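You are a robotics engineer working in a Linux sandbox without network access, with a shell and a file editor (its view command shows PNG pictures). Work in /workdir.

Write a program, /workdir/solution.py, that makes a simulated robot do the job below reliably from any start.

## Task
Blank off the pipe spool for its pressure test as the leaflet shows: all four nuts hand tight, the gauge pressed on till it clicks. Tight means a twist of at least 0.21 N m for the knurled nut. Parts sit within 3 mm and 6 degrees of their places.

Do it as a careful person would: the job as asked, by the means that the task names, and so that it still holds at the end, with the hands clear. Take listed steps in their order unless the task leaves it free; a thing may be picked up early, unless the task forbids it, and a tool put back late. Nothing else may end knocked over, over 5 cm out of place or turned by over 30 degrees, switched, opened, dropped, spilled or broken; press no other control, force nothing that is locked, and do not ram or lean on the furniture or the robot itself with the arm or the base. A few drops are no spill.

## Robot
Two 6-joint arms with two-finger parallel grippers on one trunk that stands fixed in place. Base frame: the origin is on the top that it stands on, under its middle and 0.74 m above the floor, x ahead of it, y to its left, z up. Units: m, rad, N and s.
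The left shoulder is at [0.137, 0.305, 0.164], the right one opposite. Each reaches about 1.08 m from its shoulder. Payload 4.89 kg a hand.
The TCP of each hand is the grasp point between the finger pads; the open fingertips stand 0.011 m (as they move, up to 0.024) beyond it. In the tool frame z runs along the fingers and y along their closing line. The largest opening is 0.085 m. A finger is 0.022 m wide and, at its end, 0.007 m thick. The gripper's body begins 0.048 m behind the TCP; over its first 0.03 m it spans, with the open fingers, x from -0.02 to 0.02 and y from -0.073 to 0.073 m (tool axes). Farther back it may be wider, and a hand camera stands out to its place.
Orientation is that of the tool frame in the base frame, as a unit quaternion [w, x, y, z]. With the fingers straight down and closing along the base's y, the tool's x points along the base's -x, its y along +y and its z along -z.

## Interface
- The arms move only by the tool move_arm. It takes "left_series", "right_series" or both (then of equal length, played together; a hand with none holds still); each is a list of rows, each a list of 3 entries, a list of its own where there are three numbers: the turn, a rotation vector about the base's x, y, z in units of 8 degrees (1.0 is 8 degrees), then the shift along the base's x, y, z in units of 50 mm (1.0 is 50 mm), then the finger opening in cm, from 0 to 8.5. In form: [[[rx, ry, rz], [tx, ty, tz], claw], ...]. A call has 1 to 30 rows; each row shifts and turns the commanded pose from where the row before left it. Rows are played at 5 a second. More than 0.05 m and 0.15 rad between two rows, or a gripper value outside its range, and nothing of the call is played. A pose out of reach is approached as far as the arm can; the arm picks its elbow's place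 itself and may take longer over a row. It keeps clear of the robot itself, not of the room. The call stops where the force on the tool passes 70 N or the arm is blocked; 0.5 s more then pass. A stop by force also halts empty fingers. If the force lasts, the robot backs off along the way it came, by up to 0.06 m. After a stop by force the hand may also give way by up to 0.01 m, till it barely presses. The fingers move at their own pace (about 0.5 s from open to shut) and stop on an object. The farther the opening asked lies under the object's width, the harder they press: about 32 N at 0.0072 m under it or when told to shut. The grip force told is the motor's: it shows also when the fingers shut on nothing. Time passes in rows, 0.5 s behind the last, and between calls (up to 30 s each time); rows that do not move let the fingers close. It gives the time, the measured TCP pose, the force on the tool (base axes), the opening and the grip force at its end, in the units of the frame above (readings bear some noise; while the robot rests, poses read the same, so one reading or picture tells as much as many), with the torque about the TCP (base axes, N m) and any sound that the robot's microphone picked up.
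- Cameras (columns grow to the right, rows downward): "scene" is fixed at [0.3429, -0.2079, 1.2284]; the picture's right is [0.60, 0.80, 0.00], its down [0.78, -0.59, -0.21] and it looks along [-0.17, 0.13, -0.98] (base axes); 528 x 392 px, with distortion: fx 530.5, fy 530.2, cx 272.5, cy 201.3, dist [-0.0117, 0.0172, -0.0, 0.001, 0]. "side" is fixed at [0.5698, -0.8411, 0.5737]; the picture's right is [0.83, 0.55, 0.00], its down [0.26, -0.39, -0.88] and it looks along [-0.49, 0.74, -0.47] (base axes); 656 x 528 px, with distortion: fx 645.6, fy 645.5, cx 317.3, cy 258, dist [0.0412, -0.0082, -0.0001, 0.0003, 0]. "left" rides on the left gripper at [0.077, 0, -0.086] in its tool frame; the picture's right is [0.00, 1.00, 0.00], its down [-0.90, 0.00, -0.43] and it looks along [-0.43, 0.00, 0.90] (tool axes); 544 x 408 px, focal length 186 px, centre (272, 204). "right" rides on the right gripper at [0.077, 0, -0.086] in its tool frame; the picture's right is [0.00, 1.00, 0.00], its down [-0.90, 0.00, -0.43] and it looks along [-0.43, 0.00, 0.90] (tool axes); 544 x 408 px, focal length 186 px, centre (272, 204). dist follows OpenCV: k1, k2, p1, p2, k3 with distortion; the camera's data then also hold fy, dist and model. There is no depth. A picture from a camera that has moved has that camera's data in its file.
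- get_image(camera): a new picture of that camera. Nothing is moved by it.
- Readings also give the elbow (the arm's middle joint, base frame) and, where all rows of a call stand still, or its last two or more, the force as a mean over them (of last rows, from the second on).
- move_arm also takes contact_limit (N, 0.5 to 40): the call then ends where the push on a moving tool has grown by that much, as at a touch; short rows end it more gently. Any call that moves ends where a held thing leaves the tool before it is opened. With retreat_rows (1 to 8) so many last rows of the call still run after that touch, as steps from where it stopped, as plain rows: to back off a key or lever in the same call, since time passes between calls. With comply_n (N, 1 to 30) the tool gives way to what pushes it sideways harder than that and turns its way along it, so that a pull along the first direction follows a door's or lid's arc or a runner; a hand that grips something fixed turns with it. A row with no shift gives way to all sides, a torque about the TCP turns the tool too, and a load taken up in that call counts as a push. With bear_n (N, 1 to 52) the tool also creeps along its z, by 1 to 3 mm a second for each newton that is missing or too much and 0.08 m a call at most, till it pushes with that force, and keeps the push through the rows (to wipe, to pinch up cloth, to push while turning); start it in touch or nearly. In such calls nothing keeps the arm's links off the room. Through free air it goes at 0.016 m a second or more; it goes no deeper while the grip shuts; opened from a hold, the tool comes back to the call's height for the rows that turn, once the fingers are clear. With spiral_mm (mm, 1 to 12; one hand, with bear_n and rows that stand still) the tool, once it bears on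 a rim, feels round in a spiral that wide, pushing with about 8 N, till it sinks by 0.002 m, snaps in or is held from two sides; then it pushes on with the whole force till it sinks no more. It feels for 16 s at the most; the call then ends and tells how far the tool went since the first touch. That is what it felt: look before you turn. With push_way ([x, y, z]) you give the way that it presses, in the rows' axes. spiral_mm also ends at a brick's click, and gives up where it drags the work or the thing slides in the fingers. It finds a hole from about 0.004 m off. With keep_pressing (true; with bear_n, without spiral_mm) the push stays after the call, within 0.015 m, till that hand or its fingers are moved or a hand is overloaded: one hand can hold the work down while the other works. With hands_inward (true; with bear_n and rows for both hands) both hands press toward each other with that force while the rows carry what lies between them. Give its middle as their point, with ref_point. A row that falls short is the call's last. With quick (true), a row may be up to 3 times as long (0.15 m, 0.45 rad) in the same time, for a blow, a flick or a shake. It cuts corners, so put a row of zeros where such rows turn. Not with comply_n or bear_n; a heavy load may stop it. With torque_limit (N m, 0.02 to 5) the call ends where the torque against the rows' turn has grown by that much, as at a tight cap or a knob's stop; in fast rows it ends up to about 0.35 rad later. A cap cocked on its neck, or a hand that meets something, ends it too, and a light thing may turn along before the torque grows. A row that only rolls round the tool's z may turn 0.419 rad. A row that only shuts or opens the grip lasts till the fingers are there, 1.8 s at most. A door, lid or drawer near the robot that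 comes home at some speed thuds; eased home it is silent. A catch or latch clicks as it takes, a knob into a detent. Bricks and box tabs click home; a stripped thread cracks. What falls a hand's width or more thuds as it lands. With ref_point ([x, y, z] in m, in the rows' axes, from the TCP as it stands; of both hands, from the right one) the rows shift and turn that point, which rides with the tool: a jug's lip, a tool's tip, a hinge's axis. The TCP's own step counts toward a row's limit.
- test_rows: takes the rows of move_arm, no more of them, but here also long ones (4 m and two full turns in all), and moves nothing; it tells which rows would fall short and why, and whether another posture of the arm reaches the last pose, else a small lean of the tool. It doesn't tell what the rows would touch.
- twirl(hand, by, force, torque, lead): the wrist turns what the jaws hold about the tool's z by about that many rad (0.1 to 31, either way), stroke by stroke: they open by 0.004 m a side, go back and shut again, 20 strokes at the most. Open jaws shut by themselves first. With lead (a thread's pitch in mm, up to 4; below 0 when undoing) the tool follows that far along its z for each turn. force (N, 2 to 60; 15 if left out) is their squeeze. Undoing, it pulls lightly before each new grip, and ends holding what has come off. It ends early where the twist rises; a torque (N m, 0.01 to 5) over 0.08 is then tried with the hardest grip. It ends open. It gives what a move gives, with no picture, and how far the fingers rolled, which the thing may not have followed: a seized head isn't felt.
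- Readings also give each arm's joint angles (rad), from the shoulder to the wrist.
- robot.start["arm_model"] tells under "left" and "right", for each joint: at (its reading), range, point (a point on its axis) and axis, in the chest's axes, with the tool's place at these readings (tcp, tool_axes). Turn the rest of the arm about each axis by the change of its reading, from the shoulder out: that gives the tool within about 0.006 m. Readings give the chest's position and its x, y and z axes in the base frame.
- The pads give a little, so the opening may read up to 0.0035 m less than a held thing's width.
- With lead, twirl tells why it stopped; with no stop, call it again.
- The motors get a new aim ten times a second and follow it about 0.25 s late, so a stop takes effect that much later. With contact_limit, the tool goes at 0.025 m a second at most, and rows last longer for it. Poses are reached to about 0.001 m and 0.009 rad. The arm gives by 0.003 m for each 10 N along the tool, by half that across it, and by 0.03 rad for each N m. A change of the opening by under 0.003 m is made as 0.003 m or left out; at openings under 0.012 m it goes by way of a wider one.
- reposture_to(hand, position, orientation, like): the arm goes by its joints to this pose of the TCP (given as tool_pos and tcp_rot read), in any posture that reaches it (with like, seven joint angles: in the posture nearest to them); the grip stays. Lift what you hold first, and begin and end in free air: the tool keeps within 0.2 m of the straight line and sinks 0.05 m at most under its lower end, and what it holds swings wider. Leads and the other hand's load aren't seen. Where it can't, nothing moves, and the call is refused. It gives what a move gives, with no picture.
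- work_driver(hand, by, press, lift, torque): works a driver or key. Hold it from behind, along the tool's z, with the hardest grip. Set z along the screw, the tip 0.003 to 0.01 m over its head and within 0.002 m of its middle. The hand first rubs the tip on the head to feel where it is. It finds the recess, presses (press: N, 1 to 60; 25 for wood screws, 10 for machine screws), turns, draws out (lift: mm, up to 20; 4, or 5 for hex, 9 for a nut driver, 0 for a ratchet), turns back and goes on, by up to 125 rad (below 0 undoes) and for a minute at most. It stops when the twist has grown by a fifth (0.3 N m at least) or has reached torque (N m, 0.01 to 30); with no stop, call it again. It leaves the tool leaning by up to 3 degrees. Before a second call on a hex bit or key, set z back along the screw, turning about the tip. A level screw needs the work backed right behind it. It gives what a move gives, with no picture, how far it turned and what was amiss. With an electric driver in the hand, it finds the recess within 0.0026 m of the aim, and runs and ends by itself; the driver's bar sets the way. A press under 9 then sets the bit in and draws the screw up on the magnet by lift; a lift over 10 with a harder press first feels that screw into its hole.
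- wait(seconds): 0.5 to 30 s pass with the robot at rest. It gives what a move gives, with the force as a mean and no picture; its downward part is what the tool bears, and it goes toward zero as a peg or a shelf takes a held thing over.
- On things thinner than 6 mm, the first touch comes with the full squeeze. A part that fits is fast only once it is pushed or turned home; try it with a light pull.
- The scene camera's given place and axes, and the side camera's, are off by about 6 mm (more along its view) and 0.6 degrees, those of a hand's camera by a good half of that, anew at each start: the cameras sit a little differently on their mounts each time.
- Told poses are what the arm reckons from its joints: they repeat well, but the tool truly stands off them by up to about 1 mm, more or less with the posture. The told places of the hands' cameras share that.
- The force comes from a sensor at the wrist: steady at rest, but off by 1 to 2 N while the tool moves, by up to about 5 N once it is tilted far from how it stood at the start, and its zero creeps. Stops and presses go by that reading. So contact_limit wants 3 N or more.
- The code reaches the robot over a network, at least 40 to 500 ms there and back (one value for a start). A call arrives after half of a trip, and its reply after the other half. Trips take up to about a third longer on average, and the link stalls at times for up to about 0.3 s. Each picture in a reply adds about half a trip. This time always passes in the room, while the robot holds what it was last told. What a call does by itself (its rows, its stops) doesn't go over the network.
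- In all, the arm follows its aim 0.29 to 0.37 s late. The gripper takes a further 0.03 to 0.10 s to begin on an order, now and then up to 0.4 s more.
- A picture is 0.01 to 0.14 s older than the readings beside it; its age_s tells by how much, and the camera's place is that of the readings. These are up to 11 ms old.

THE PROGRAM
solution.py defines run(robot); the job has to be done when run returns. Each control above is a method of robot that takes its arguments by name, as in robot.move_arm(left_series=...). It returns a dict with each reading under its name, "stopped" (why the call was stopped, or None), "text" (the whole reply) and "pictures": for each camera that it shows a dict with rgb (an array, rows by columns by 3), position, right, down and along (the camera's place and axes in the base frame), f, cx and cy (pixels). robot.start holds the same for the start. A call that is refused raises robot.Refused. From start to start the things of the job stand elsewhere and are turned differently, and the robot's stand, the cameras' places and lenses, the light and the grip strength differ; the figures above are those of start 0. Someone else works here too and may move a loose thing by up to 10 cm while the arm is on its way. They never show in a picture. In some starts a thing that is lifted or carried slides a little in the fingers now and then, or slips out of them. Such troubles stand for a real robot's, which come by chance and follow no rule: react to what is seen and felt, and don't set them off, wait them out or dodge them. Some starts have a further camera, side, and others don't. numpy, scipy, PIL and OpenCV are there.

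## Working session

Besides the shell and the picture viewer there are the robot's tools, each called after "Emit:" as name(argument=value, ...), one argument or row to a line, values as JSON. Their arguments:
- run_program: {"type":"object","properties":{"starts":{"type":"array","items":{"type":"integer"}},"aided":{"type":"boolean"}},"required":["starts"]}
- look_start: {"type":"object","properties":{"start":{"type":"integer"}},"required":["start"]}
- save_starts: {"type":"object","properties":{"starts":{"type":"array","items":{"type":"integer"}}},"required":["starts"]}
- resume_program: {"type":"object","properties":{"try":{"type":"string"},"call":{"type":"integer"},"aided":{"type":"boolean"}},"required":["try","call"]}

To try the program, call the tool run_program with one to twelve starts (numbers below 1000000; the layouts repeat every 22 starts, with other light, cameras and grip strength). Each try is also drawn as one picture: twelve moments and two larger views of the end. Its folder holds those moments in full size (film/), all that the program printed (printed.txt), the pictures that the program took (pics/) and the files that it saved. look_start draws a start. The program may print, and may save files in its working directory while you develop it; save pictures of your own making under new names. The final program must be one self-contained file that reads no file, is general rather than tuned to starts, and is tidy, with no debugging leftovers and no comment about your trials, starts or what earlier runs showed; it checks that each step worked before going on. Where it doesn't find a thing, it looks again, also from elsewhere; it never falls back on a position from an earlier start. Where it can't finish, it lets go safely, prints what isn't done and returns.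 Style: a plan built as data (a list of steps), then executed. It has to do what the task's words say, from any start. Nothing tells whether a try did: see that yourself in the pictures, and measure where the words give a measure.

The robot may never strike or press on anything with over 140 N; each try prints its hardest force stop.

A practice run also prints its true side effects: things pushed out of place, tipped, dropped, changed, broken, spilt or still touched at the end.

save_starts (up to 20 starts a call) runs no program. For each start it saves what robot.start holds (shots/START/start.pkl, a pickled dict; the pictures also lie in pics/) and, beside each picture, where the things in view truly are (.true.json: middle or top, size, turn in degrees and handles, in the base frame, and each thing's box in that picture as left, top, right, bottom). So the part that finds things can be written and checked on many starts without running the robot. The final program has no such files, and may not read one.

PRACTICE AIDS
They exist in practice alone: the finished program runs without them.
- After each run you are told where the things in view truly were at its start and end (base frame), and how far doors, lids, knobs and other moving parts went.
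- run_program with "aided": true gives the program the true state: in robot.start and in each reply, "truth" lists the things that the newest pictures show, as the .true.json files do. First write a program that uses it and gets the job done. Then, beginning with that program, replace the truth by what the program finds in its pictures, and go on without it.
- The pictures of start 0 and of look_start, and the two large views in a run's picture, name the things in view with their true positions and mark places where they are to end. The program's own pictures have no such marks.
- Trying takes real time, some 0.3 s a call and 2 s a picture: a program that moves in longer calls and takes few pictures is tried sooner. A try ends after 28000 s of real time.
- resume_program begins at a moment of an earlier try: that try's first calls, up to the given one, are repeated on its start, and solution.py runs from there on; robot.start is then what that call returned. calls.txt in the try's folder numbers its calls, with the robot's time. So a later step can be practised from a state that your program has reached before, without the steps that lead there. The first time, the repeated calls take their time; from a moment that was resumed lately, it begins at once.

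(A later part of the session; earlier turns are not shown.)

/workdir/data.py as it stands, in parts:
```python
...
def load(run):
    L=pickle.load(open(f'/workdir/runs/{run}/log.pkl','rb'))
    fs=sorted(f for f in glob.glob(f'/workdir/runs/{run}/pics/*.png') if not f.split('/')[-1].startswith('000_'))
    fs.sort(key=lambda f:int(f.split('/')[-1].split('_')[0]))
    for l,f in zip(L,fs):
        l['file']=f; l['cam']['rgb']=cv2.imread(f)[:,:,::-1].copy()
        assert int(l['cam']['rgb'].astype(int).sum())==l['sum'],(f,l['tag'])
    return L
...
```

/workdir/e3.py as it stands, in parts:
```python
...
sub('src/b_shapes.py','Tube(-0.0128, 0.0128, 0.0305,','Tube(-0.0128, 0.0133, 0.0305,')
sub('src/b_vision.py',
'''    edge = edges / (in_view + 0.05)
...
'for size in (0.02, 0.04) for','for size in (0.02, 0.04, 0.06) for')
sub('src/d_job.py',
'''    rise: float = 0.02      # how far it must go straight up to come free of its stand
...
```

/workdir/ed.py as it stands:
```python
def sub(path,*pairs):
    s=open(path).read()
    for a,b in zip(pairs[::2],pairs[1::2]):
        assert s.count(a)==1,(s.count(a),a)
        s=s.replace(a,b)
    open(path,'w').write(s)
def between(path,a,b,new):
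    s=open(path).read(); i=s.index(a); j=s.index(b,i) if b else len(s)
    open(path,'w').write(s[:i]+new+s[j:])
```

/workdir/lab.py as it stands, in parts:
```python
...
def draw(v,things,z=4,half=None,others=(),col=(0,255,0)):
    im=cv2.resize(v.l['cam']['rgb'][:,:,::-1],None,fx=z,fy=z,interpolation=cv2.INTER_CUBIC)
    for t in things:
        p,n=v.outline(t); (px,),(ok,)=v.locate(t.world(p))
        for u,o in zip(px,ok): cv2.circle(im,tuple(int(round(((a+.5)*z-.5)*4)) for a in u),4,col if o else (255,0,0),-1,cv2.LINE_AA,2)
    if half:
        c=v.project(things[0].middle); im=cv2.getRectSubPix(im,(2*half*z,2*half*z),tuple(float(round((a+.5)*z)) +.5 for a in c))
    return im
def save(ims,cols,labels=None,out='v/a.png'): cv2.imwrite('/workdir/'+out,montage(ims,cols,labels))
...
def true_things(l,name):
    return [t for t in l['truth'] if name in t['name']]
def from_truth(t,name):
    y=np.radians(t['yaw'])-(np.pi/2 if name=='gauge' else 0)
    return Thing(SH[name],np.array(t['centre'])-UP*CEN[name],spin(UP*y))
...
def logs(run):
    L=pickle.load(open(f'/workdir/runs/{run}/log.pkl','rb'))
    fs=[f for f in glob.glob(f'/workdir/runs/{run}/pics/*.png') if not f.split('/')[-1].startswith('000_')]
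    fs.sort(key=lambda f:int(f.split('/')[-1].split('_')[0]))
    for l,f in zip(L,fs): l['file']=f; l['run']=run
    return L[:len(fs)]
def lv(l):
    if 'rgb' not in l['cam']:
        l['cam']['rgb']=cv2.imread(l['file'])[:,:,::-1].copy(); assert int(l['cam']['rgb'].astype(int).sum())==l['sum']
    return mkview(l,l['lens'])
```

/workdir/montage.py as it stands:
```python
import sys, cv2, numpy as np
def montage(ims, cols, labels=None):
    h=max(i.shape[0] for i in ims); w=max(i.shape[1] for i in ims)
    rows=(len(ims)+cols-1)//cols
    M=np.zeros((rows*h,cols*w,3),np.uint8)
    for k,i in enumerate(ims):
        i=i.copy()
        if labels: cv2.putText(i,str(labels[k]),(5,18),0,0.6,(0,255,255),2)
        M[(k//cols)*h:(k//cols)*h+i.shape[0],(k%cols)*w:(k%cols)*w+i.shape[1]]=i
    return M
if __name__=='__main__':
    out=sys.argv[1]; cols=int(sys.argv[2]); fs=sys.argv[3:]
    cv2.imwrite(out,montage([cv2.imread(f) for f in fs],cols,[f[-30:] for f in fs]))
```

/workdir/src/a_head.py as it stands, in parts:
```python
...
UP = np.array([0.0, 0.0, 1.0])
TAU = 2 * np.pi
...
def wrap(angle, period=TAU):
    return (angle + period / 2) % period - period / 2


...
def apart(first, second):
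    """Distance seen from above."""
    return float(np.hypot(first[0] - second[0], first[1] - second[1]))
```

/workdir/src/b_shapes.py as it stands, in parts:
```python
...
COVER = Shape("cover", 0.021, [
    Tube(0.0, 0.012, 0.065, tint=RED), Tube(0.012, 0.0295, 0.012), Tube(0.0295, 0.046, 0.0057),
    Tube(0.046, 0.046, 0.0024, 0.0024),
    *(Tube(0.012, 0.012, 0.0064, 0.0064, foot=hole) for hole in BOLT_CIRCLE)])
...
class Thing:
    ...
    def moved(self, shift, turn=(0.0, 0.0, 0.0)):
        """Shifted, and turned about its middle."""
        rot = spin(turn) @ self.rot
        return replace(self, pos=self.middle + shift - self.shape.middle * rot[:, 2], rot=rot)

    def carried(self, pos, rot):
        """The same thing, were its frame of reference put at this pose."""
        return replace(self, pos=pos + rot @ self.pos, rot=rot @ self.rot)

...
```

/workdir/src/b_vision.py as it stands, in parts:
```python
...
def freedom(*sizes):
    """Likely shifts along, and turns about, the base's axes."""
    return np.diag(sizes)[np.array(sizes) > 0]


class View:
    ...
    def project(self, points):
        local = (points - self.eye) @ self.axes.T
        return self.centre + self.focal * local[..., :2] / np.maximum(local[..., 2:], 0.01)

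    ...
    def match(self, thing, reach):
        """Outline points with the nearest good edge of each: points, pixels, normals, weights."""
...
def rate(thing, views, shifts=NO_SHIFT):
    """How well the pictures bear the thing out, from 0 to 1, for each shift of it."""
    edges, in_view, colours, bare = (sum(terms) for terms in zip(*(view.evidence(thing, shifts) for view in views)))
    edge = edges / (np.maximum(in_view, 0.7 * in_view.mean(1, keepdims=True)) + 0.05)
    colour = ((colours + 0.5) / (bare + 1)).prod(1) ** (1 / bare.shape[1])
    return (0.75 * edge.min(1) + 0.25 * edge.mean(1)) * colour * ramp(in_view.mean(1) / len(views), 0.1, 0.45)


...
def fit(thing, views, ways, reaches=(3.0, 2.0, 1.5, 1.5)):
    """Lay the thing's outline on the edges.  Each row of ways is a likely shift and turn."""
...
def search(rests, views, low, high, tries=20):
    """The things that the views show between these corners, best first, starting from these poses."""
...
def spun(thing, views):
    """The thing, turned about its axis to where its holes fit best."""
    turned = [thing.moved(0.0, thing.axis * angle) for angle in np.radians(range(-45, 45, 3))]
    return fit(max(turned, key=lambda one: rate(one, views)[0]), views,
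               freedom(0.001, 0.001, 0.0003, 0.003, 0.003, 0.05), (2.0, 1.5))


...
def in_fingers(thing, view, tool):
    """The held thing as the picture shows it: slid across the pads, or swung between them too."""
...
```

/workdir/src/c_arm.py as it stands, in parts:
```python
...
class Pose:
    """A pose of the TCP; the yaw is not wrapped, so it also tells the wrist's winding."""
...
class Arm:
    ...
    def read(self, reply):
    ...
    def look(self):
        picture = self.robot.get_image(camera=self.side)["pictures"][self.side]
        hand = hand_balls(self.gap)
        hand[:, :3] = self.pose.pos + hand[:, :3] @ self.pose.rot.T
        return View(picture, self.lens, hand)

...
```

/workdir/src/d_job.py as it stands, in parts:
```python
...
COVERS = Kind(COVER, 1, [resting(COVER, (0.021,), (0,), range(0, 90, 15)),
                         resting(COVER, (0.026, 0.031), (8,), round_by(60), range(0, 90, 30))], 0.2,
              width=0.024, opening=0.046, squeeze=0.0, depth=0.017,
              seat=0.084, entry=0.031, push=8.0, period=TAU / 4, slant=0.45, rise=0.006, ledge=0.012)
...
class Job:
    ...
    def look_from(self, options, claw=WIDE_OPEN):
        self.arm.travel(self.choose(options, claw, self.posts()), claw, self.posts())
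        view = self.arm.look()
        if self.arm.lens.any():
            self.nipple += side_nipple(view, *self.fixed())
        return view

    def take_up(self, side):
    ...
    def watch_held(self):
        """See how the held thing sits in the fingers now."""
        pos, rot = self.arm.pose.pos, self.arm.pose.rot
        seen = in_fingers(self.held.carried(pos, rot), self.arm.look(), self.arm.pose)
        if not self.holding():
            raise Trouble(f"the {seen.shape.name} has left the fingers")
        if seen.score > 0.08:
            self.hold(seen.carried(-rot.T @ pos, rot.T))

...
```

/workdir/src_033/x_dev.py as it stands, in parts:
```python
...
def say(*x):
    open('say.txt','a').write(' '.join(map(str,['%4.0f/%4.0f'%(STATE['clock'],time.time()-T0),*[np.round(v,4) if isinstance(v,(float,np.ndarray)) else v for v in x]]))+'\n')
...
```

```bash
cd /workdir; sed -n '/put the cover/,$p' runs/034_start3/say.txt | grep -v "wiggle\|scan" | cut -c1-170 | head -75; echo; sed -n '/put the cover/,/put washer/p' runs/034_start13/say.txt | grep -v "wiggle\|scan" | cut -c1-170 | head -30
```

```text
 112/ 117 put the cover on
 124/ 131   close cover(0.2809 -0.2115 0.0215 t0 y82 s0.52) err [-0.1 -0.5  0.5] true tilt 0 yaw 83.0
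 134/ 138   feel 0.0385 False [ 0.2811 -0.2116  0.0387] y-0.65 l-0 [-0.1  0.4  0.7]
 136/ 140   grip 0.0 0.0237
 141/ 147   held #16 [-1.6 -0.1 17.7] tw -15 s0.29 err [-0.3  0.7  0.3] true tilt 15 yaw 79.0
 144/ 151   feel 0.1105 True [ 0.1527 -0.0816  0.1523] y-0.53 l15 [-1.  -0.3 -1.6]
 165/ 176   held #17 [-1.6 -0.2 17.7] tw -15 s0.27 err [-0.3  0.4  0.4] true tilt 0 yaw 77.0
 169/ 180   feel 0.1105 True [ 0.1531 -0.0812  0.1524] y-0.53 l15 [ 0.8  0.5 -0.7]
 189/ 205   held #18 [-1.8 -0.2 17.6] tw -15 s0.29 err [-0.2 -0.1 -0. ] true tilt 1 yaw 74.0
 192/ 208   feel 0.1105 True [ 0.1548 -0.0827  0.1518] y-0.52 l15 [ 0.6 -0.3 -2.1]
 213/ 232   held #19 [-1.8 -0.2 17.5] tw -15 s0.27 err [-0.1 -0.3 -0.3] true tilt 0 yaw 73.0
 216/ 235   feel 0.1104 True [ 0.1506 -0.0803  0.1514] y-0.51 l15 [-0.4  0.7 -1.8]
 236/ 260 !! Trouble('the cover does not go on') @ ['put_on', 'seat'] [ 0.1494 -0.0806  0.162 ] y-0.51 l15
 236/ 260 get clear
 250/ 275   feel 0.0205 True [ 0.2775 -0.211   0.0378] y-3.50 l15 [-0.1 -1.4 -2.8]
 251/ 277   grip 0.046 0.0459
 253/ 278 put the cover on
 261/ 286   shows #21 False cover(0.1495 -0.0795 0.1064 t0 y-0 s0.00) err [-130.3  132.2   84. ] true tilt 0 yaw -98.0
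 280/ 303   close cover(0.2802 -0.2124 0.0214 t0 y-8 s0.56) err [ 0.2 -0.4  0.4] true tilt 0 yaw -98.0
 290/ 310   feel 0.0384 False [ 0.2798 -0.2124  0.0379] y0.65 l0 [ 0.4 -0.5  0.8]
 291/ 311   grip 0.0 0.024
 296/ 319   held #25 [-2.1 -0.3 20. ] tw -6 s0.34 err [-0.7 -0.5  0.6] true tilt 6 yaw -101.0
 299/ 323   feel 0.1131 True [ 0.1502 -0.0798  0.1551] y0.80 l6 [ 0.6 -1.  -2.3]
 320/ 350   held #26 [-2.3 -0.2 19.9] tw -6 s0.29 err [-0.4  0.1 -0.4] true tilt 1 yaw -101.0
 323/ 354   feel 0.1131 True [ 0.1501 -0.0808  0.1545] y0.80 l6 [-0.1 -0.1 -1.7]
 343/ 381   held #27 [-2.4 -0.1 19.8] tw -6 s0.26 err [-0.  -0.5 -0.4] true tilt 0 yaw -100.0
 347/ 385   feel 0.113 True [ 0.1513 -0.0787  0.1541] y0.80 l6 [-0.4  0.2  0.4]
 367/ 410   held #28 [-2.2  0.  17.5] tw -6 s0.33 err [-0.4 -0.   0.6] true tilt 1 yaw -100.0
 370/ 414   feel 0.1106 True [ 0.1476 -0.0823  0.1535] y0.81 l6 [-0.3 -0.6 -4. ]
 390/ 439 !! Trouble('the cover does not go on') @ ['put_on', 'seat'] [ 0.1472 -0.082   0.1627] y0.81 l6
 390/ 439 get clear
 399/ 450   feel 0.0207 True [ 0.2809 -0.214   0.0394] y1.00 l6 [ 0.3 -1.  -3. ]
 400/ 451   grip 0.046 0.0459
 401/ 452 put the cover on
 410/ 460   shows #30 False cover(0.1494 -0.0809 0.1044 t0 y0 s0.00) err [-132.3  133.2   84. ] true tilt 0 yaw -89.0
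 433/ 486   close cover(0.2814 -0.2136 0.0214 t0 y1 s0.57) err [-0.6 -0.6  0.4] true tilt 0 yaw -89.0
 444/ 496   feel 0.0384 False [ 0.281  -0.214   0.0386] y-1.17 l-0 [-0.1 -0.6 -0.4]
 446/ 499   grip 0.0 0.024
 451/ 506   held #34 [-1.2 -0.  16.9] tw -16 s0.32 err [ 0.3 -0.5  0.6] true tilt 16 yaw -103.0
 456/ 511   feel 0.1095 True [ 0.1516 -0.0831  0.152 ] y-1.19 l16 [-0.5 -1.6 -3.2]
 476/ 536   held #35 [-1.2 -0.  16.8] tw -16 s0.34 err [0.1 0.1 0.7] true tilt 0 yaw -102.0
 479/ 539   feel 0.1095 True [ 0.1513 -0.0835  0.1517] y-1.18 l16 [-1.1 -0.6 -2.5]
 500/ 560   held #36 [-1.2 -0.  16.8] tw -16 s0.34 err [0.3 0.1 0.5] true tilt 0 yaw -101.0
 503/ 562   feel 0.1095 True [ 0.1524 -0.0857  0.1514] y-1.18 l17 [ 0.  -1.5 -3.2]
 523/ 583   held #37 [-1.  -0.1 16.8] tw -16 s0.33 err [-0.1 -0.7  0.6] true tilt 0 yaw -101.0
 526/ 585   feel 0.1094 True [ 0.1505 -0.0809  0.1515] y-1.19 l16 [-0.8 -1.4 -3.2]
 546/ 604 !! Trouble('the cover does not go on') @ ['put_on', 'seat'] [ 0.1497 -0.0814  0.161 ] y-1.19 l16
 546/ 604 get clear
 557/ 612   feel 0.0194 True [ 0.2778 -0.2149  0.0379] y-3.00 l16 [ 0.1 -1.2 -3.7]
 558/ 613   grip 0.046 0.0459
 559/ 614 put the cover on
 568/ 620   shows #39 False cover(0.1498 -0.0797 0.1048 t0 y-0 s0.01) err [-132.3  134.2   84. ] true tilt 0 yaw 155.0
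 586/ 641   close cover(0.2816 -0.2144 0.0213 t0 y64 s0.55) err [-0.4 -0.4  0.3] true tilt 0 yaw 155.0
 598/ 645   feel 0.0383 False [ 0.2815 -0.2142  0.0381] y1.17 l-0 [ 0.2 -0.7 -0.2]
 599/ 646   grip 0.0 0.024
 604/ 651   held #43 [ 0.4  0.2 16.8] tw 14 s0.35 err [ 0.2 -0.3  1. ] true tilt 14 yaw 171.0
 607/ 654   feel 0.1094 True [ 0.1498 -0.0827  0.1519] y1.60 l-14 [-0.2 -1.4 -5.1]
 628/ 672   held #44 [ 0.4  0.2 16.7] tw 13 s0.31 err [ 0.2 -0.5  1.1] true tilt 0 yaw 170.0
 631/ 675   feel 0.1093 True [ 0.1499 -0.0832  0.1517] y1.61 l-13 [-0.4 -1.1 -3.6]
 651/ 692   held #45 [ 0.2  0.1 16.7] tw 13 s0.32 err [-0.3 -0.9  0.9] true tilt 0 yaw 171.0
 655/ 694   feel 0.1093 True [ 0.1495 -0.0813  0.1516] y1.61 l-13 [-1.8 -0.9 -3.3]
 675/ 714   held #46 [ 0.1  0.1 16.6] tw 13 s0.32 err [-0.4 -0.5  0.8] true tilt 0 yaw 171.0
 678/ 716   feel 0.1092 True [ 0.1497 -0.0859  0.1515] y1.61 l-13 [-0.8 -1.2 -3.1]
 698/ 732 !! Trouble('the cover does not go on') @ ['put_on', 'seat'] [ 0.1498 -0.0863  0.1608] y1.60 l-12
 698/ 732 get clear
 707/ 740   feel 0.0196 True [ 0.2787 -0.2172  0.0378] y0.50 l-13 [-0.1 -2.  -4.4]
 708/ 741   grip 0.046 0.0459
 710/ 741 put the cover on
 718/ 748   shows #48 False cover(0.1490 -0.0807 0.1056 t0 y-0 s0.00) err [-133.3  135.2   84. ] true tilt 0 yaw 108.0
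 736/ 765   close cover(0.2826 -0.2148 0.0212 t0 y17 s0.57) err [-0.4  0.2  0.2] true tilt 0 yaw 108.0
 746/ 770   feel 0.0382 False [ 0.2824 -0.2149  0.038 ] y-0.13 l-0 [ 0.1 -1.4 -1.5]
 748/ 771   grip 0.0 0.024
 753/ 776   held #52 [-1.4 -0.1 17.1] tw -15 s0.32 err [-0.  0.  1.] true tilt 15 yaw 78.0
 756/ 779   feel 0.1099 True [ 0.1532 -0.0814  0.152 ] y-0.43 l15 [-1.5 -0.9 -2.5]
 777/ 800   held #53 [-1.3 -0.2 17.1] tw -15 s0.30 err [-0.3 -0.2 -0.2] true tilt 0 yaw 77.0

 133/ 125 put the cover on
 159/ 148   close cover(0.0010 0.2202 0.0213 t0 y72 s0.52) err [ 0.  -0.8  0.3] true tilt 0 yaw -108.0
 169/ 154   feel 0.0383 False [0.0011 0.2202 0.0388] y0.91 l-0 [0.3 0.  0. ]
 170/ 156   grip 0.0 0.0241
 178/ 164   held #16 [ 0.2 -0.7 20.4] tw -0 s0.37 err [-0.  -1.3  0. ] true tilt 0 yaw -93.0
 182/ 168   feel 0.1134 True [0.1502 0.0798 0.1549] y1.24 l0 [ 0.3 -0.5 -2.8]
 204/ 191   held #17 [ 0.2 -0.7 20.3] tw -0 s0.36 err [ 0.3 -1.3  0.1] true tilt 0 yaw -94.0
 209/ 195   feel 0.1133 True [0.1493 0.08   0.1548] y1.24 l0 [-0.8 -1.4 -2.1]
 231/ 219   held #18 [ 0.2 -0.6 20.1] tw -0 s0.36 err [ 0.1 -1.  -0.5] true tilt 0 yaw -96.0
 235/ 222   feel 0.1131 True [0.1508 0.0822 0.1548] y1.25 l-0 [ 1.1  0.4 -3.7]
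 257/ 255   held #19 [ 0.3 -0.4 19.9] tw 0 s0.34 err [ 0.4 -0.9  0.1] true tilt 1 yaw -96.0
 262/ 259   feel 0.1129 True [0.1491 0.0776 0.1548] y1.24 l-0 [-0.2  0.  -3.7]
 284/ 285 !! Trouble('the cover does not go on') @ ['put_on', 'seat'] [0.1484 0.076  0.164 ] y1.24 l0
 284/ 285 get clear
 293/ 296   feel 0.0237 True [0.001  0.2213 0.0482] y1.00 l-0 [-0.1 -0.7 -3.2]
 294/ 297   grip 0.046 0.0461
 296/ 298 put the cover on
 307/ 307   shows #21 False cover(0.1503 0.0794 0.1025 t0 y0 s0.00) err [ 148.1 -143.    84. ] true tilt 0 yaw -112.0
 331/ 328   close cover(0.0018 0.2209 0.0213 t0 y69 s0.53) err [-0.2 -1.1  0.3] true tilt 0 yaw -112.0
 340/ 333   feel 0.0383 False [0.0015 0.2201 0.0388] y3.26 l0 [ 0.6 -0.6  0.6]
 343/ 336   grip 0.0 0.0241
 350/ 345   held #25 [ 0.2  0.4 17.1] tw -0 s0.42 err [ 0.6 -0.4  1. ] true tilt 0 yaw -90.0
 356/ 352   feel 0.1101 True [0.1497 0.0791 0.1223] y3.63 l-0 [ 0.4 -0.7 -2.7]
 358/ 354   grip 0.046 0.0461
 364/ 358   shows #26 True cover(0.1501 0.0783 0.1055 t0 y1 s0.39) err [ 0.1 -0.  -0. ] true tilt 0 yaw -90.0
 364/ 358 put washer 1 on
```

```bash
cd /workdir; cat > e.py <<'E'
from lab import *
import re
ims=[];lab=[]
for run in ['034_start3','034_start13','033_start47']+['033_start%d'%s for s in (44,45,46,48,49,50,51,52,53,54,55)]:
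    L=logs(run); out=[]
    txt=open(f'runs/{run}/say.txt').read()
    for m in re.finditer(r'held #(\d+) \[(.*?)\] tw (-?\d+)',txt):
        l=L[int(m[1])]
        if 'cover' not in l['tag']: continue
        g=true_things(l,'cover')[0]; v=lv(l)
        if g['tilt']>1: continue
        t=from_truth(g,'cover')
        for off in (12,):
            t2=t.moved(0.0,UP*np.radians(off)); tool=Pose(l['pos'],0.0); 
            class T: pos=l['pos']; rot=l['rot']
            a=in_fingers(t2,v,T); b=spun(a,[v])
            out.append('%+.1f(%.2f>%.2f %.1f)'%(np.degrees(wrap(b.yaw-t.yaw,TAU/4)),a.score,b.score,1000*apart(b.middle,t.middle)))
        if len(out)==1 and len(ims)<6: ims.append(draw(v,[b],1)[:305]); lab.append(run)
        if len(out)>=8: break
    print(run,*out,flush=True)
save(ims,3,lab)
E
timeout 570 python e.py
```

```text
034_start3 +0.3(0.26>0.38 0.5) +0.4(0.26>0.38 0.1) -0.2(0.27>0.39 0.3) +0.1(0.31>0.48 0.5) -0.1(0.30>0.45 0.3) -0.3(0.29>0.44 0.3) -0.2(0.31>0.44 0.1) -0.8(0.34>0.45 0.3)
034_start13 -0.3(0.32>0.42 1.3) +0.4(0.32>0.41 1.3) -0.3(0.33>0.43 1.1) -0.2(0.33>0.43 0.9) +0.1(0.29>0.36 1.0)
033_start47 -0.1(0.31>0.41 0.8) -0.1(0.28>0.42 1.2) +0.0(0.29>0.43 0.8) -0.2(0.36>0.42 1.3)
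033_start44 -0.1(0.32>0.41 0.5)
033_start45 +0.5(0.29>0.40 1.1)
033_start46 +0.1(0.32>0.46 0.3)
033_start48 -0.1(0.29>0.42 0.7)
033_start49 +0.1(0.31>0.43 0.8)
033_start50 -0.2(0.36>0.43 0.5)
033_start51 +0.1(0.27>0.35 1.3)
033_start52 +0.1(0.32>0.42 0.4)
033_start53 +6.6(0.32>0.36 0.4)
033_start54 -0.1(0.30>0.38 0.4)
033_start55 +0.5(0.31>0.40 1.0)
```

View /workdir/v/a.png

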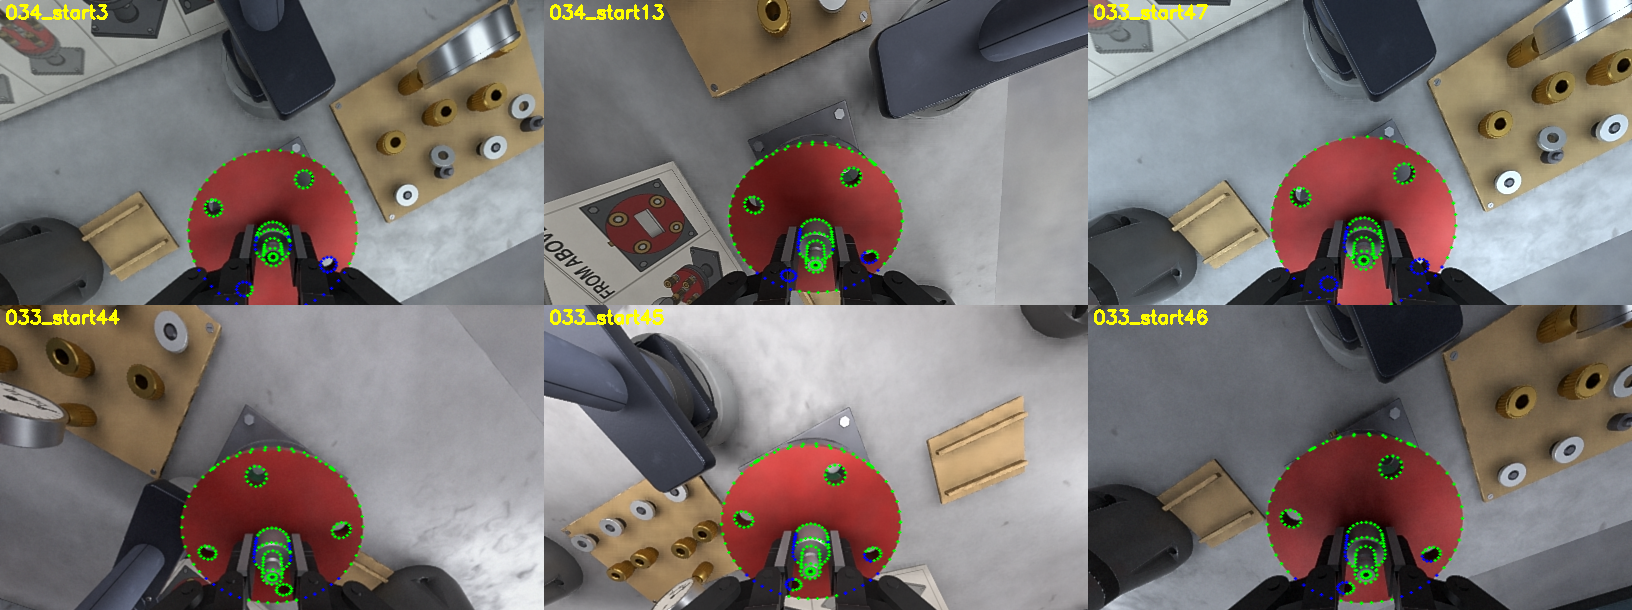

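```bash
cd /workdir; cat > e1.py <<'E'
from ed import *
sub('src/b_vision.py','''    turned = [thing.moved(0.0, thing.axis * angle) for angle in np.radians(range(-45, 45, 3))]
    return fit(max(turned, key=lambda one: rate(one, views)[0]), views,
               freedom(0.001, 0.001, 0.0003, 0.003, 0.003, 0.05), (2.0, 1.5))''',
'''    turned = sorted((thing.moved(0.0, thing.axis * angle) for angle in np.radians(np.arange(-45, 45, 1.5))),
                    key=lambda one: -rate(one, views)[0])
    return max((fit(one, views, freedom(0.001, 0.001, 0.0003, 0.003, 0.003, 0.05), (2.0, 1.5))
                for one in [thing, *turned[:4]]), key=lambda one: one.score)''')
sub('src/d_job.py','''        seen = in_fingers(self.held.carried(pos, rot), self.arm.look(), self.arm.pose)
''','''        view = self.arm.look()
        seen = in_fingers(self.held.carried(pos, rot), view, self.arm.pose)
        if seen.shape is COVER:
            seen = spun(seen, [view])
''')
E
python e1.py; sed -i 's/for off in (12,)/for off in (12,-7,0)/; s/len(out)>=8/len(out)>=9/' e.py; timeout 570 python e.py
```

```text
034_start3 +0.9(0.26>0.39 0.5) +0.3(0.29>0.38 0.5) +0.3(0.38>0.38 0.5) -0.2(0.26>0.39 0.1) -0.2(0.30>0.39 0.1) -0.2(0.38>0.39 0.1) -0.5(0.27>0.40 0.4) -0.4(0.30>0.40 0.4) -0.6(0.39>0.39 0.4)
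034_start13 -0.3(0.32>0.42 1.3) +0.2(0.38>0.42 1.3) -0.0(0.42>0.42 1.2) +0.8(0.32>0.41 1.3) +0.1(0.39>0.41 1.3) +0.1(0.41>0.41 1.3) +0.4(0.33>0.44 1.0) -0.0(0.39>0.44 1.1) +0.3(0.43>0.44 1.0)
033_start47 -0.6(0.31>0.42 0.8) -0.5(0.35>0.42 0.8) -0.6(0.40>0.42 0.8) -0.1(0.28>0.42 1.2) -0.5(0.33>0.42 1.2) -0.3(0.41>0.42 1.2) -0.4(0.29>0.43 0.8) -0.4(0.33>0.43 0.8) +0.6(0.42>0.44 0.8)
033_start44 -0.1(0.32>0.41 0.5) -0.4(0.29>0.40 0.5) -0.2(0.40>0.40 0.5)
033_start45 +1.1(0.29>0.40 1.2) +1.2(0.32>0.40 1.2) +1.2(0.40>0.40 1.2)
033_start46 +0.1(0.32>0.46 0.3) +0.2(0.37>0.45 0.3) +0.1(0.46>0.46 0.3)
033_start48 -0.0(0.29>0.42 0.7) -0.1(0.34>0.42 0.7) +0.0(0.41>0.42 0.7)
033_start49 +0.4(0.31>0.44 0.8) +0.2(0.37>0.44 0.9) +0.5(0.43>0.44 0.9)
033_start50 -0.4(0.36>0.44 0.5) -0.3(0.38>0.44 0.5) -0.3(0.43>0.43 0.5)
033_start51 +0.5(0.27>0.35 1.3) +0.7(0.29>0.36 1.3) +0.5(0.34>0.35 1.3)
033_start52 +0.1(0.32>0.42 0.4) -0.1(0.33>0.42 0.4) +0.4(0.42>0.43 0.4)
033_start53 +0.7(0.32>0.38 0.4) +0.6(0.34>0.38 0.4) +0.6(0.37>0.37 0.4)
033_start54 +0.5(0.30>0.40 0.4) +0.5(0.35>0.39 0.4) +0.5(0.38>0.40 0.4)
033_start55 +0.5(0.31>0.40 1.0) +0.4(0.36>0.41 1.0) +0.2(0.40>0.40 1.0)Traceback (most recent call last):
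  File "/workdir/e.py", line 21, in <module>
    save(ims,3,lab)
    ~~~~^^^^^^^^^^^
  File "/workdir/lab.py", line 21, in save
    def save(ims,cols,labels=None,out='v/a.png'): cv2.imwrite('/workdir/'+out,montage(ims,cols,labels))
                                                                              ~~~~~~~^^^^^^^^^^^^^^^^^
  File "/workdir/montage.py", line 3, in montage
    h=max(i.shape[0] for i in ims); w=max(i.shape[1] for i in ims)
ValueError: max() iterable argument is empty
```

```bash
cd /workdir; cat > e1.py <<'E'
from ed import *
sub('src/d_job.py','''        if seen.shape is COVER:
            seen = spun(seen, [view])
''','''        if seen.shape is COVER:
            turn = wrap(spun(seen, [view]).yaw - seen.yaw, COVERS.period)
            seen = seen.moved(0.0, seen.axis * turn * (1.0 if abs(turn) > 0.025 else 0.4))
''')
E
python e1.py; cat > e.py <<'E'
import pickle,numpy as np,sys
for s in (1,5,7):
    L=pickle.load(open(f'runs/034_start{s}/log.pkl','rb')); last=None
    for i,l in enumerate(L):
        g=[t for t in l['truth'] or [] if 'leaflet' in t['name']]
        if g and (last is None or abs(np.array(g[0]['centre'])-last).max()>0.002):
            last=np.array(g[0]['centre']); print(s,i,l['tag'],g[0])
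E
python e.py; sed -n '/set the gauge/,$p' runs/034_start1/say.txt | grep -v "get clear\|shows" | cut -c1-190 | head -40
```

```text
1 0 find the spool {'name': 'leaflet', 'centre': [0.424, -0.036, 0.133], 'size': [0.42, 0.193, 0.265], 'yaw': -101.0, 'tilt': 0, 'foot_top_z': [0.0, 0.265]}
1 50 set the gauge on {'name': 'leaflet', 'centre': [0.458, -0.034, 0.133], 'size': [0.42, 0.193, 0.265], 'yaw': -93.0, 'tilt': 0, 'foot_top_z': [0.0, 0.265]}
1 57 set the gauge on {'name': 'leaflet', 'centre': [0.467, -0.033, 0.133], 'size': [0.42, 0.193, 0.265], 'yaw': -91.0, 'tilt': 0, 'foot_top_z': [0.0, 0.265]}
5 0 find the spool {'name': 'leaflet', 'centre': [0.419, 0.118, 0.133], 'size': [0.42, 0.193, 0.265], 'yaw': -87.0, 'tilt': 0, 'foot_top_z': [0.0, 0.265]}
5 46 set the gauge on {'name': 'leaflet', 'centre': [0.425, 0.12, 0.133], 'size': [0.42, 0.193, 0.265], 'yaw': -86.0, 'tilt': 0, 'foot_top_z': [0.0, 0.265]}
7 0 find the spool {'name': 'leaflet', 'centre': [-0.18, -0.051, 0.133], 'size': [0.42, 0.193, 0.265], 'yaw': 92.0, 'tilt': 0, 'foot_top_z': [0.0, 0.265]}
 592/ 634 set the gauge on
 610/ 658   scan #49 5.0s gauge(0.1989 -0.1498 0.0786 t0 y0 s0.26)
 610/ 658   close gauge(0.1989 -0.1498 0.0787 t0 y-180 s0.26) err [-0.1  0.2  0.2] true tilt 0 yaw -90.0
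 622/ 663   feel 0.0852 False [ 0.1988 -0.1495  0.0843] y-3.14 l-0 [-1.5  0.2  0.1]
 624/ 664   grip 0.0 0.0629
 630/ 668   grip 0.0 0.0
 630/ 668   INJECTED DROP at [ 0.1984 -0.1495  0.1516] y-3.14 l0
 630/ 668 !! Trouble('injected drop') @ ['put_on', 'fetch', 'pick', 'pick', 'lift', 'fall'] [ 0.1984 -0.1495  0.1516] y-3.14 l0
 632/ 669   grip 0.085 0.0851
 634/ 670 set the gauge on
 654/ 812   scan #53 64.7s gauge(0.2740 -0.1515 0.0220 t90 y1 s0.16) nut(0.1377 -0.2665 0.0250 t0 y-0 s0.34) nut(0.1348 -0.2101 0.0250 t0 y0 s0.29) washer(0.0733 -0.2103 0.0206 t0 y0 s0.66) 
 698/ 845   scan #56 4.4s gauge(0.2757 -0.1501 0.0139 t90 y-1 s0.18)
 698/ 845   close gauge(0.2757 -0.1502 0.0138 t90 y111 s0.17) err [-0.8  2.  -4.2] true tilt 94 yaw -90.0
 717/ 855   feel 0.0212 False [ 0.2785 -0.1504  0.0217] y-3.15 l-25 [-2.7  0.   2.5]
 719/ 857   grip 0.0 0.0623
 731/ 871   feel 0.0043 True [ 0.1626 -0.098   0.0297] y-2.50 l-25 [-1.4  0.8 -1.5]
 732/ 872   grip 0.085 0.0851
 756/ 897   scan #59 5.0s gauge(0.1687 -0.0898 0.0218 t90 y56 s0.11)
 756/ 897   close gauge(0.1689 -0.0897 0.0217 t90 y154 s0.12) err [ 0.8 -1.1 -0.3] true tilt 90 yaw -59.0
 774/ 906   feel 0.0292 True [ 0.1716 -0.0871  0.0397] y-2.46 l-30 [-2.2  0.6  1.3]
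 774/ 906 !! Trouble('the hand met something on its way down to the gauge') @ ['put_on', 'fetch', 'pick', 'pick'] [ 0.1716 -0.0871  0.0397] y-2.46 l-30
 775/ 906   grip 0.085 0.0851
 776/ 907 set the gauge on
 796/1024   scan #63 65.9s gauge(0.1688 -0.0893 0.0220 t90 y-68 s0.14) nut(0.1377 -0.2669 0.0250 t0 y0 s0.32) nut(0.1348 -0.2102 0.0250 t0 y0 s0.27) washer(0.0731 -0.2105 0.0206 t0 y0 s0.69)
 844/1066   scan #66 4.8s gauge(0.1690 -0.0895 0.0206 t90 y122 s0.12)
 844/1066   close gauge(0.1689 -0.0895 0.0206 t90 y-58 s0.13) err [ 0.9 -0.9 -1.4] true tilt 90 yaw -59.0
 858/1073   feel 0.0292 False [ 0.1706 -0.0882  0.029 ] y-2.45 l-25 [-2.3  0.4  1. ]
 860/1075   grip 0.0 0.0623
 870/1086   feel 0.0529 True [ 0.2518 -0.0264  0.0744] y-2.50 l65 [-3.8 -3.4 -4.8]
 871/1087   grip 0.085 0.0851
 892/1110   scan #69 3.3s gauge(0.2509 -0.0122 0.0706 t0 y39 s0.14)
 892/1110   close gauge(0.2509 -0.0122 0.0706 t0 y-141 s0.14) err [-0.1 -0.2  0.1] true tilt 0 yaw -51.0
 903/1117   feel 0.0771 False [ 0.2506 -0.0117  0.0767] y0.68 l0 [-1.1  0.6 -0.2]
 905/1120   grip 0.0 0.0629
 910/1127   held #70 [-0.4  0.1  6.5] tw 0 s0.17 err [ 0.4  0.2 -0.1] true tilt 1 yaw -91.0
 915/1133   feel 0.181 True [0.1509 0.0795 0.1929] y0.01 l-0 [-1.7 -0.3 -2.2]
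 917/1135   grip 0.085 0.0851
 920/1138 press the gauge home
 928/1143   feel 0.193 False [0.1507 0.0804 0.1929] y-0.00 l-0 [-1.5 -0.1 -1.2]
 930/1145   grip 0.0 0.0629
```

```bash
cd /workdir; cat > e.py <<'E'
import re,glob,collections
for f in sorted(glob.glob('runs/02[027]_*/say.txt')+glob.glob('runs/03[34]_*/say.txt')):
    step='';out=[];first=False
    for l in open(f):
        b=l.split(None,2) if l[0]!=' ' else l.split(None,2)
        m=re.match(r'\s*\d+/\s*\d+ (\S.*)',l)
        if m and not l[l.index('/')+1:].lstrip().split(' ',1)[1].startswith((' ','!!')): step=m[1]
        if ' grip ' in l: first=True
        m=re.search(r'held #\d+ \[(.*?)\] tw (-?\d+) s(\S+) err \[(.*?)\] true tilt (\d+)',l)
        if m and first:
            first=False
            mid=[float(x) for x in m[1].split()]; err=[float(x) for x in m[4].split()]
            k=[w for w in ('gasket','cover','washer','nut','gauge') if w in step]
            if k and (int(m[5])>3 and k[0]!='gasket' or max(map(abs,err))>2 or abs(mid[0])>1.5): out.append('%s x%.0f tw%s/%s e%.1f'%(k[0][:3],mid[0],m[2],m[5],max(map(abs,err))))
    if len(out)>1: print(f.split('/')[1],'|'.join(out))
E
python e.py
```

```text
020_start10 cov x-1 tw19/19 e0.8|was x-0 tw0/180 e0.5
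020_start5 cov x0 tw16/17 e1.8|was x-1 tw-17/22 e5.0
020_start8 nut x-5 tw-0/1 e8.5|nut x-7 tw-1/180 e5.8|nut x-7 tw-0/180 e8.6|nut x-7 tw0/179 e8.5|nut x-7 tw-0/180 e8.3
022_start16 nut x2 tw-21/0 e1.0|gau x-1 tw-1/1 e2.2
022_start19 was x2 tw0/1 e3.5|gau x-0 tw-1/0 e2.6
022_start3 cov x0 tw4/5 e0.6|was x-2 tw7/4 e0.9
022_start7 was x-3 tw-0/1 e1.5|nut x3 tw0/0 e0.9|nut x-2 tw0/1 e0.9
027_start10 gas x10 tw22/22 e1.6|nut x3 tw0/0 e4.0|gau x-2 tw-0/1 e3.8|gau x-3 tw0/1 e3.2
027_start21 was x-2 tw0/1 e1.5|was x1 tw12/180 e0.5|gau x-3 tw0/0 e1.9
027_start4 nut x2 tw0/0 e0.7|nut x-2 tw2/0 e1.7
033_start47 cov x-4 tw-11/15 e2.1|was x-1 tw-0/6 e0.8
033_start51 was x-2 tw0/3 e1.6|was x-2 tw-0/2 e1.5
033_start53 was x0 tw0/0 e2.8|gau x0 tw0/1 e2.6
033_start55 was x0 tw0/1 e2.7|was x-1 tw-0/180 e0.5
034_start3 cov x-2 tw-15/15 e0.7|cov x-2 tw-6/6 e0.7|cov x-1 tw-16/16 e0.6|cov x0 tw14/14 e1.0|cov x-1 tw-15/15 e1.0
```

```bash
cd /workdir; sed -n '/put nut 1/,/see which/p' runs/034_start2/say.txt | grep -v "get clear\|shows\|wiggle" | cut -c1-170 | head -40; for s in 13 2; do sed -n '/set the gauge/,$p' runs/034_start$s/say.txt | grep -v "get clear\|shows\|grip" | cut -c1-170 | sed -n 5,22p; done
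```

```text
 259/ 251 put nut 1 on
 277/ 270   scan #33 2.6s nut(0.1471 0.1025 0.0249 t0 y-0 s0.39)
 277/ 270   close nut(0.1471 0.1025 0.0249 t0 y-0 s0.39) err [ 0.1  0.5 -0.1] true tilt 0 yaw 89.0
 285/ 275   feel 0.0399 False [0.147  0.1026 0.0392] y2.34 l-0 [0.6 0.2 1.2]
 287/ 277   grip 0.022 0.0288
 292/ 282   grip 0.022 0.0224
 292/ 282   INJECTED DROP at [0.1468 0.1021 0.1316] y2.34 l-0
 292/ 282 !! Trouble('injected drop') @ ['put_on', 'fetch', 'pick', 'pick', 'lift', 'fall'] [0.1468 0.1021 0.1316] y2.34 l-0
 293/ 282   grip 0.041 0.0412
 294/ 283 put nut 1 on
 312/ 304   scan #37 4.2s gauge(0.1011 0.1498 0.0784 t0 y-0 s0.30) nut(0.1497 0.2713 0.0250 t0 y0 s0.37) nut(0.1477 0.1019 0.0250 t0 y-0 s0.37) nut(0.1611 0.1651 0.0250 t
 335/ 327   scan #40 2.9s nut(0.1606 0.1652 0.0249 t0 y-0 s0.31)
 335/ 327   close nut(0.1606 0.1652 0.0249 t0 y-0 s0.31) err [-0.4  0.2 -0.1] true tilt 0 yaw 90.0
 343/ 333   feel 0.0399 False [0.1606 0.165  0.0398] y3.38 l0 [0.6 0.4 1.3]
 345/ 334   grip 0.022 0.0288
 350/ 343   held #41 [ 0.6 -0.2 14.9] tw 9 s0.21 err [ 1.   0.2 -0.5] true tilt 1 yaw 104.0
 350/ 343 !! Trouble('the nut does not go on') @ ['put_on', 'seat'] [ 0.1858 -0.0446  0.1603] y3.64 l0
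 363/ 361   feel 0.0138 True [0.2381 0.0197 0.0326] y0.00 l-9 [ 0.6 -0.2  2.4]
 364/ 362   grip 0.041 0.0416
 365/ 363 put nut 1 on
 391/ 391   scan #46 2.7s nut(0.2418 0.0186 0.0169 t0 y0 s0.35)
 391/ 391   close nut(0.2418 0.0186 0.0169 t0 y0 s0.35) err [-0.2  0.6 -0.1] true tilt 0 yaw -108.0
 398/ 397   feel 0.0319 False [0.242  0.019  0.0311] y0.00 l0 [0.1 0.2 1.1]
 400/ 398   grip 0.022 0.0292
 407/ 408   held #47 [ 0.5 -0.1 14.3] tw -0 s0.24 err [-0.3  0.1  0.1] true tilt 0 yaw 148.0
 410/ 412   feel 0.1309 True [ 0.1856 -0.0446  0.1426] y-1.82 l-0 [0.9 0.5 1.3]
 411/ 414   feel 0.1466 True [ 0.1855 -0.0446  0.1426] y-1.82 l-0 [0.4 0.2 0.9]
 412/ 414   grip 0.041 0.0416
 416/ 418 see which way the gauge is to face
 700/ 651   INJECTED DROP at [ 0.1886 -0.1019  0.1733] y-3.13 l-0
 700/ 651 !! Trouble('injected drop') @ ['put_on', 'fetch', 'pick', 'pick', 'lift', 'fall'] [ 0.1886 -0.1019  0.1733] y-3.13 l-0
 703/ 652 set the gauge on
 725/ 803   scan #58 65.0s nut(0.1857 -0.2418 0.0250 t0 y-0 s0.35) nut(0.1421 -0.1642 0.0250 t0 y0 s0.28) nut(0.1334 -0.2400 0.0250 t0 y0 s0.28) washer(0.0729 -0.1495 0.0
 768/ 831   scan #60 4.5s
 820/ 967   scan #62 63.9s
 896/1099   scan #64 67.5s nut(0.1416 -0.1644 0.0250 t0 y0 s0.36) nut(0.1863 -0.2423 0.0250 t0 y0 s0.29) nut(0.1325 -0.2401 0.0250 t0 y-0 s0.28) washer(0.0731 -0.2735 0.0
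 938/1128   scan #66 4.9s
 990/1225   scan #68 59.6s
 990/1225 !! Trouble('no loose gauge is in view') @ ['put_on', 'fetch', 'pick', 'pick', 'find'] [0.1697 0.2899 0.22  ] y3.14 l-0
1024/1238 set the gauge on
1080/1359   scan #72 64.3s nut(0.1858 -0.2420 0.0250 t0 y-0 s0.35) nut(0.1331 -0.2407 0.0250 t0 y0 s0.32) nut(0.1420 -0.1644 0.0250 t0 y0 s0.30) washer(0.0741 -0.2125 0.0
1122/1389   scan #74 5.0s
1175/1514   scan #76 63.0s
1252/1657   scan #78 62.1s nut(0.1413 -0.1644 0.0250 t0 y0 s0.39) nut(0.1858 -0.2422 0.0250 t0 y-0 s0.30) nut(0.1326 -0.2399 0.0250 t0 y-0 s0.28) washer(0.0728 -0.2735 0.
1294/1686   scan #80 5.0s
1346/1776   scan #82 58.0s
1346/1776 !! Trouble('no loose gauge is in view') @ ['put_on', 'fetch', 'pick', 'pick', 'find'] [0.1698 0.2899 0.2203] y3.15 l-0
 455/ 459   INJECTED DROP at [0.124  0.0468 0.1735] y0.00 l0
 455/ 459 !! Trouble('injected drop') @ ['put_on', 'fetch', 'pick', 'pick', 'lift', 'fall'] [0.124  0.0468 0.1735] y0.00 l0
 458/ 461 set the gauge on
 475/ 661   scan #55 70.0s gauge(0.0813 0.0229 0.0241 t92 y-67 s0.18) nut(0.1476 0.1021 0.0250 t0 y0 s0.37) nut(0.1495 0.2716 0.0250 t0 y0 s0.37) nut(0.1274 0.2236 0.0250
 517/ 687   scan #58 4.1s gauge(0.0797 0.0193 0.0196 t92 y-69 s0.13)
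 517/ 687   close gauge(0.0798 0.0192 0.0195 t92 y112 s0.16) err [0.3 1.2 0.2] true tilt 89 yaw 96.0
 517/ 687 !! Trouble('there is no room for the hand') @ ['put_on', 'fetch', 'pick', 'pick', 'choose'] [0.103  0.0785 0.0995] y2.78 l0
 523/ 690 set the gauge on
 543/ 716   scan #63 3.8s gauge(0.0804 0.0191 0.0199 t93 y-46 s0.12)
 543/ 716   close gauge(0.0804 0.0191 0.0198 t93 y134 s0.14) err [ 0.9 -0.3  0.7] true tilt 89 yaw 96.0
 543/ 716 !! Trouble('there is no room for the hand') @ ['put_on', 'fetch', 'pick', 'pick', 'choose'] [0.1029 0.0744 0.0946] y2.74 l0
 549/ 718 set the gauge on
 568/ 745   scan #68 3.9s gauge(0.0808 0.0201 0.0139 t93 y-45 s0.12)
 568/ 745   close gauge(0.0809 0.0199 0.0139 t93 y135 s0.13) err [ 1.4  1.2 -5.1] true tilt 89 yaw 96.0
 568/ 745 !! Trouble('there is no room for the hand') @ ['put_on', 'fetch', 'pick', 'pick', 'choose'] [0.1078 0.0727 0.0951] y2.68 l-0
 575/ 747 set the gauge on
 594/ 777   scan #73 4.5s gauge(0.0788 0.0203 0.0140 t90 y180 s0.11)
 594/ 777   close gauge(0.0787 0.0204 0.0140 t90 y55 s0.09) err [-0.8  1.2 -6. ] true tilt 89 yaw 96.0
```

```bash
cd /workdir; cat > e.py <<'E'
from lab import *
ims=[];lab=[]
for run in ['034_start%d'%s for s in (2,5,7,13,20)]:
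    L=logs(run); got=[]
    for i,l in enumerate(L):
        g=[t for t in (l['truth'] or []) if 'gauge' in t['name']]
        if g and g[0]['tilt']>5: got.append((i,l,g[0]))
    print(run,len(got),got and got[0][2])
    for i,l,g in got[:6]:
        v=lv(l); c=v.project(np.array(g['centre']))
        im=cv2.resize(l['cam']['rgb'][:,:,::-1],None,fx=2,fy=2,interpolation=cv2.INTER_CUBIC)
        ims.append(cv2.getRectSubPix(im,(240,200),tuple(float(a*2) for a in c))); lab.append('%s #%d t%d'%(run[-2:],i,g['tilt']))
save(ims,6,lab)
E
python e.py
```

```text
034_start2 22 {'name': 'pressure gauge', 'centre': [0.099, 0.019, 0.02], 'size': [0.063, 0.028, 0.102], 'yaw': 96.0, 'tilt': 89, 'foot_top_z': [-0.002, 0.042]}
034_start5 53 {'name': 'pressure gauge', 'centre': [0.324, -0.006, 0.042], 'size': [0.063, 0.028, 0.102], 'yaw': -154.0, 'tilt': 123, 'foot_top_z': [-0.013, 0.097]}
034_start7 42 {'name': 'pressure gauge', 'centre': [-0.078, 0.112, 0.026], 'size': [0.063, 0.028, 0.102], 'yaw': 154.0, 'tilt': 74, 'foot_top_z': [-0.02, 0.071]}
034_start13 53 {'name': 'pressure gauge', 'centre': [0.241, -0.079, 0.028], 'size': [0.063, 0.028, 0.102], 'yaw': -169.0, 'tilt': 81, 'foot_top_z': [-0.012, 0.067]}
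034_start20 22 {'name': 'pressure gauge', 'centre': [0.138, -0.151, 0.022], 'size': [0.063, 0.028, 0.102], 'yaw': -86.0, 'tilt': 90, 'foot_top_z': [0.008, 0.036]}
```

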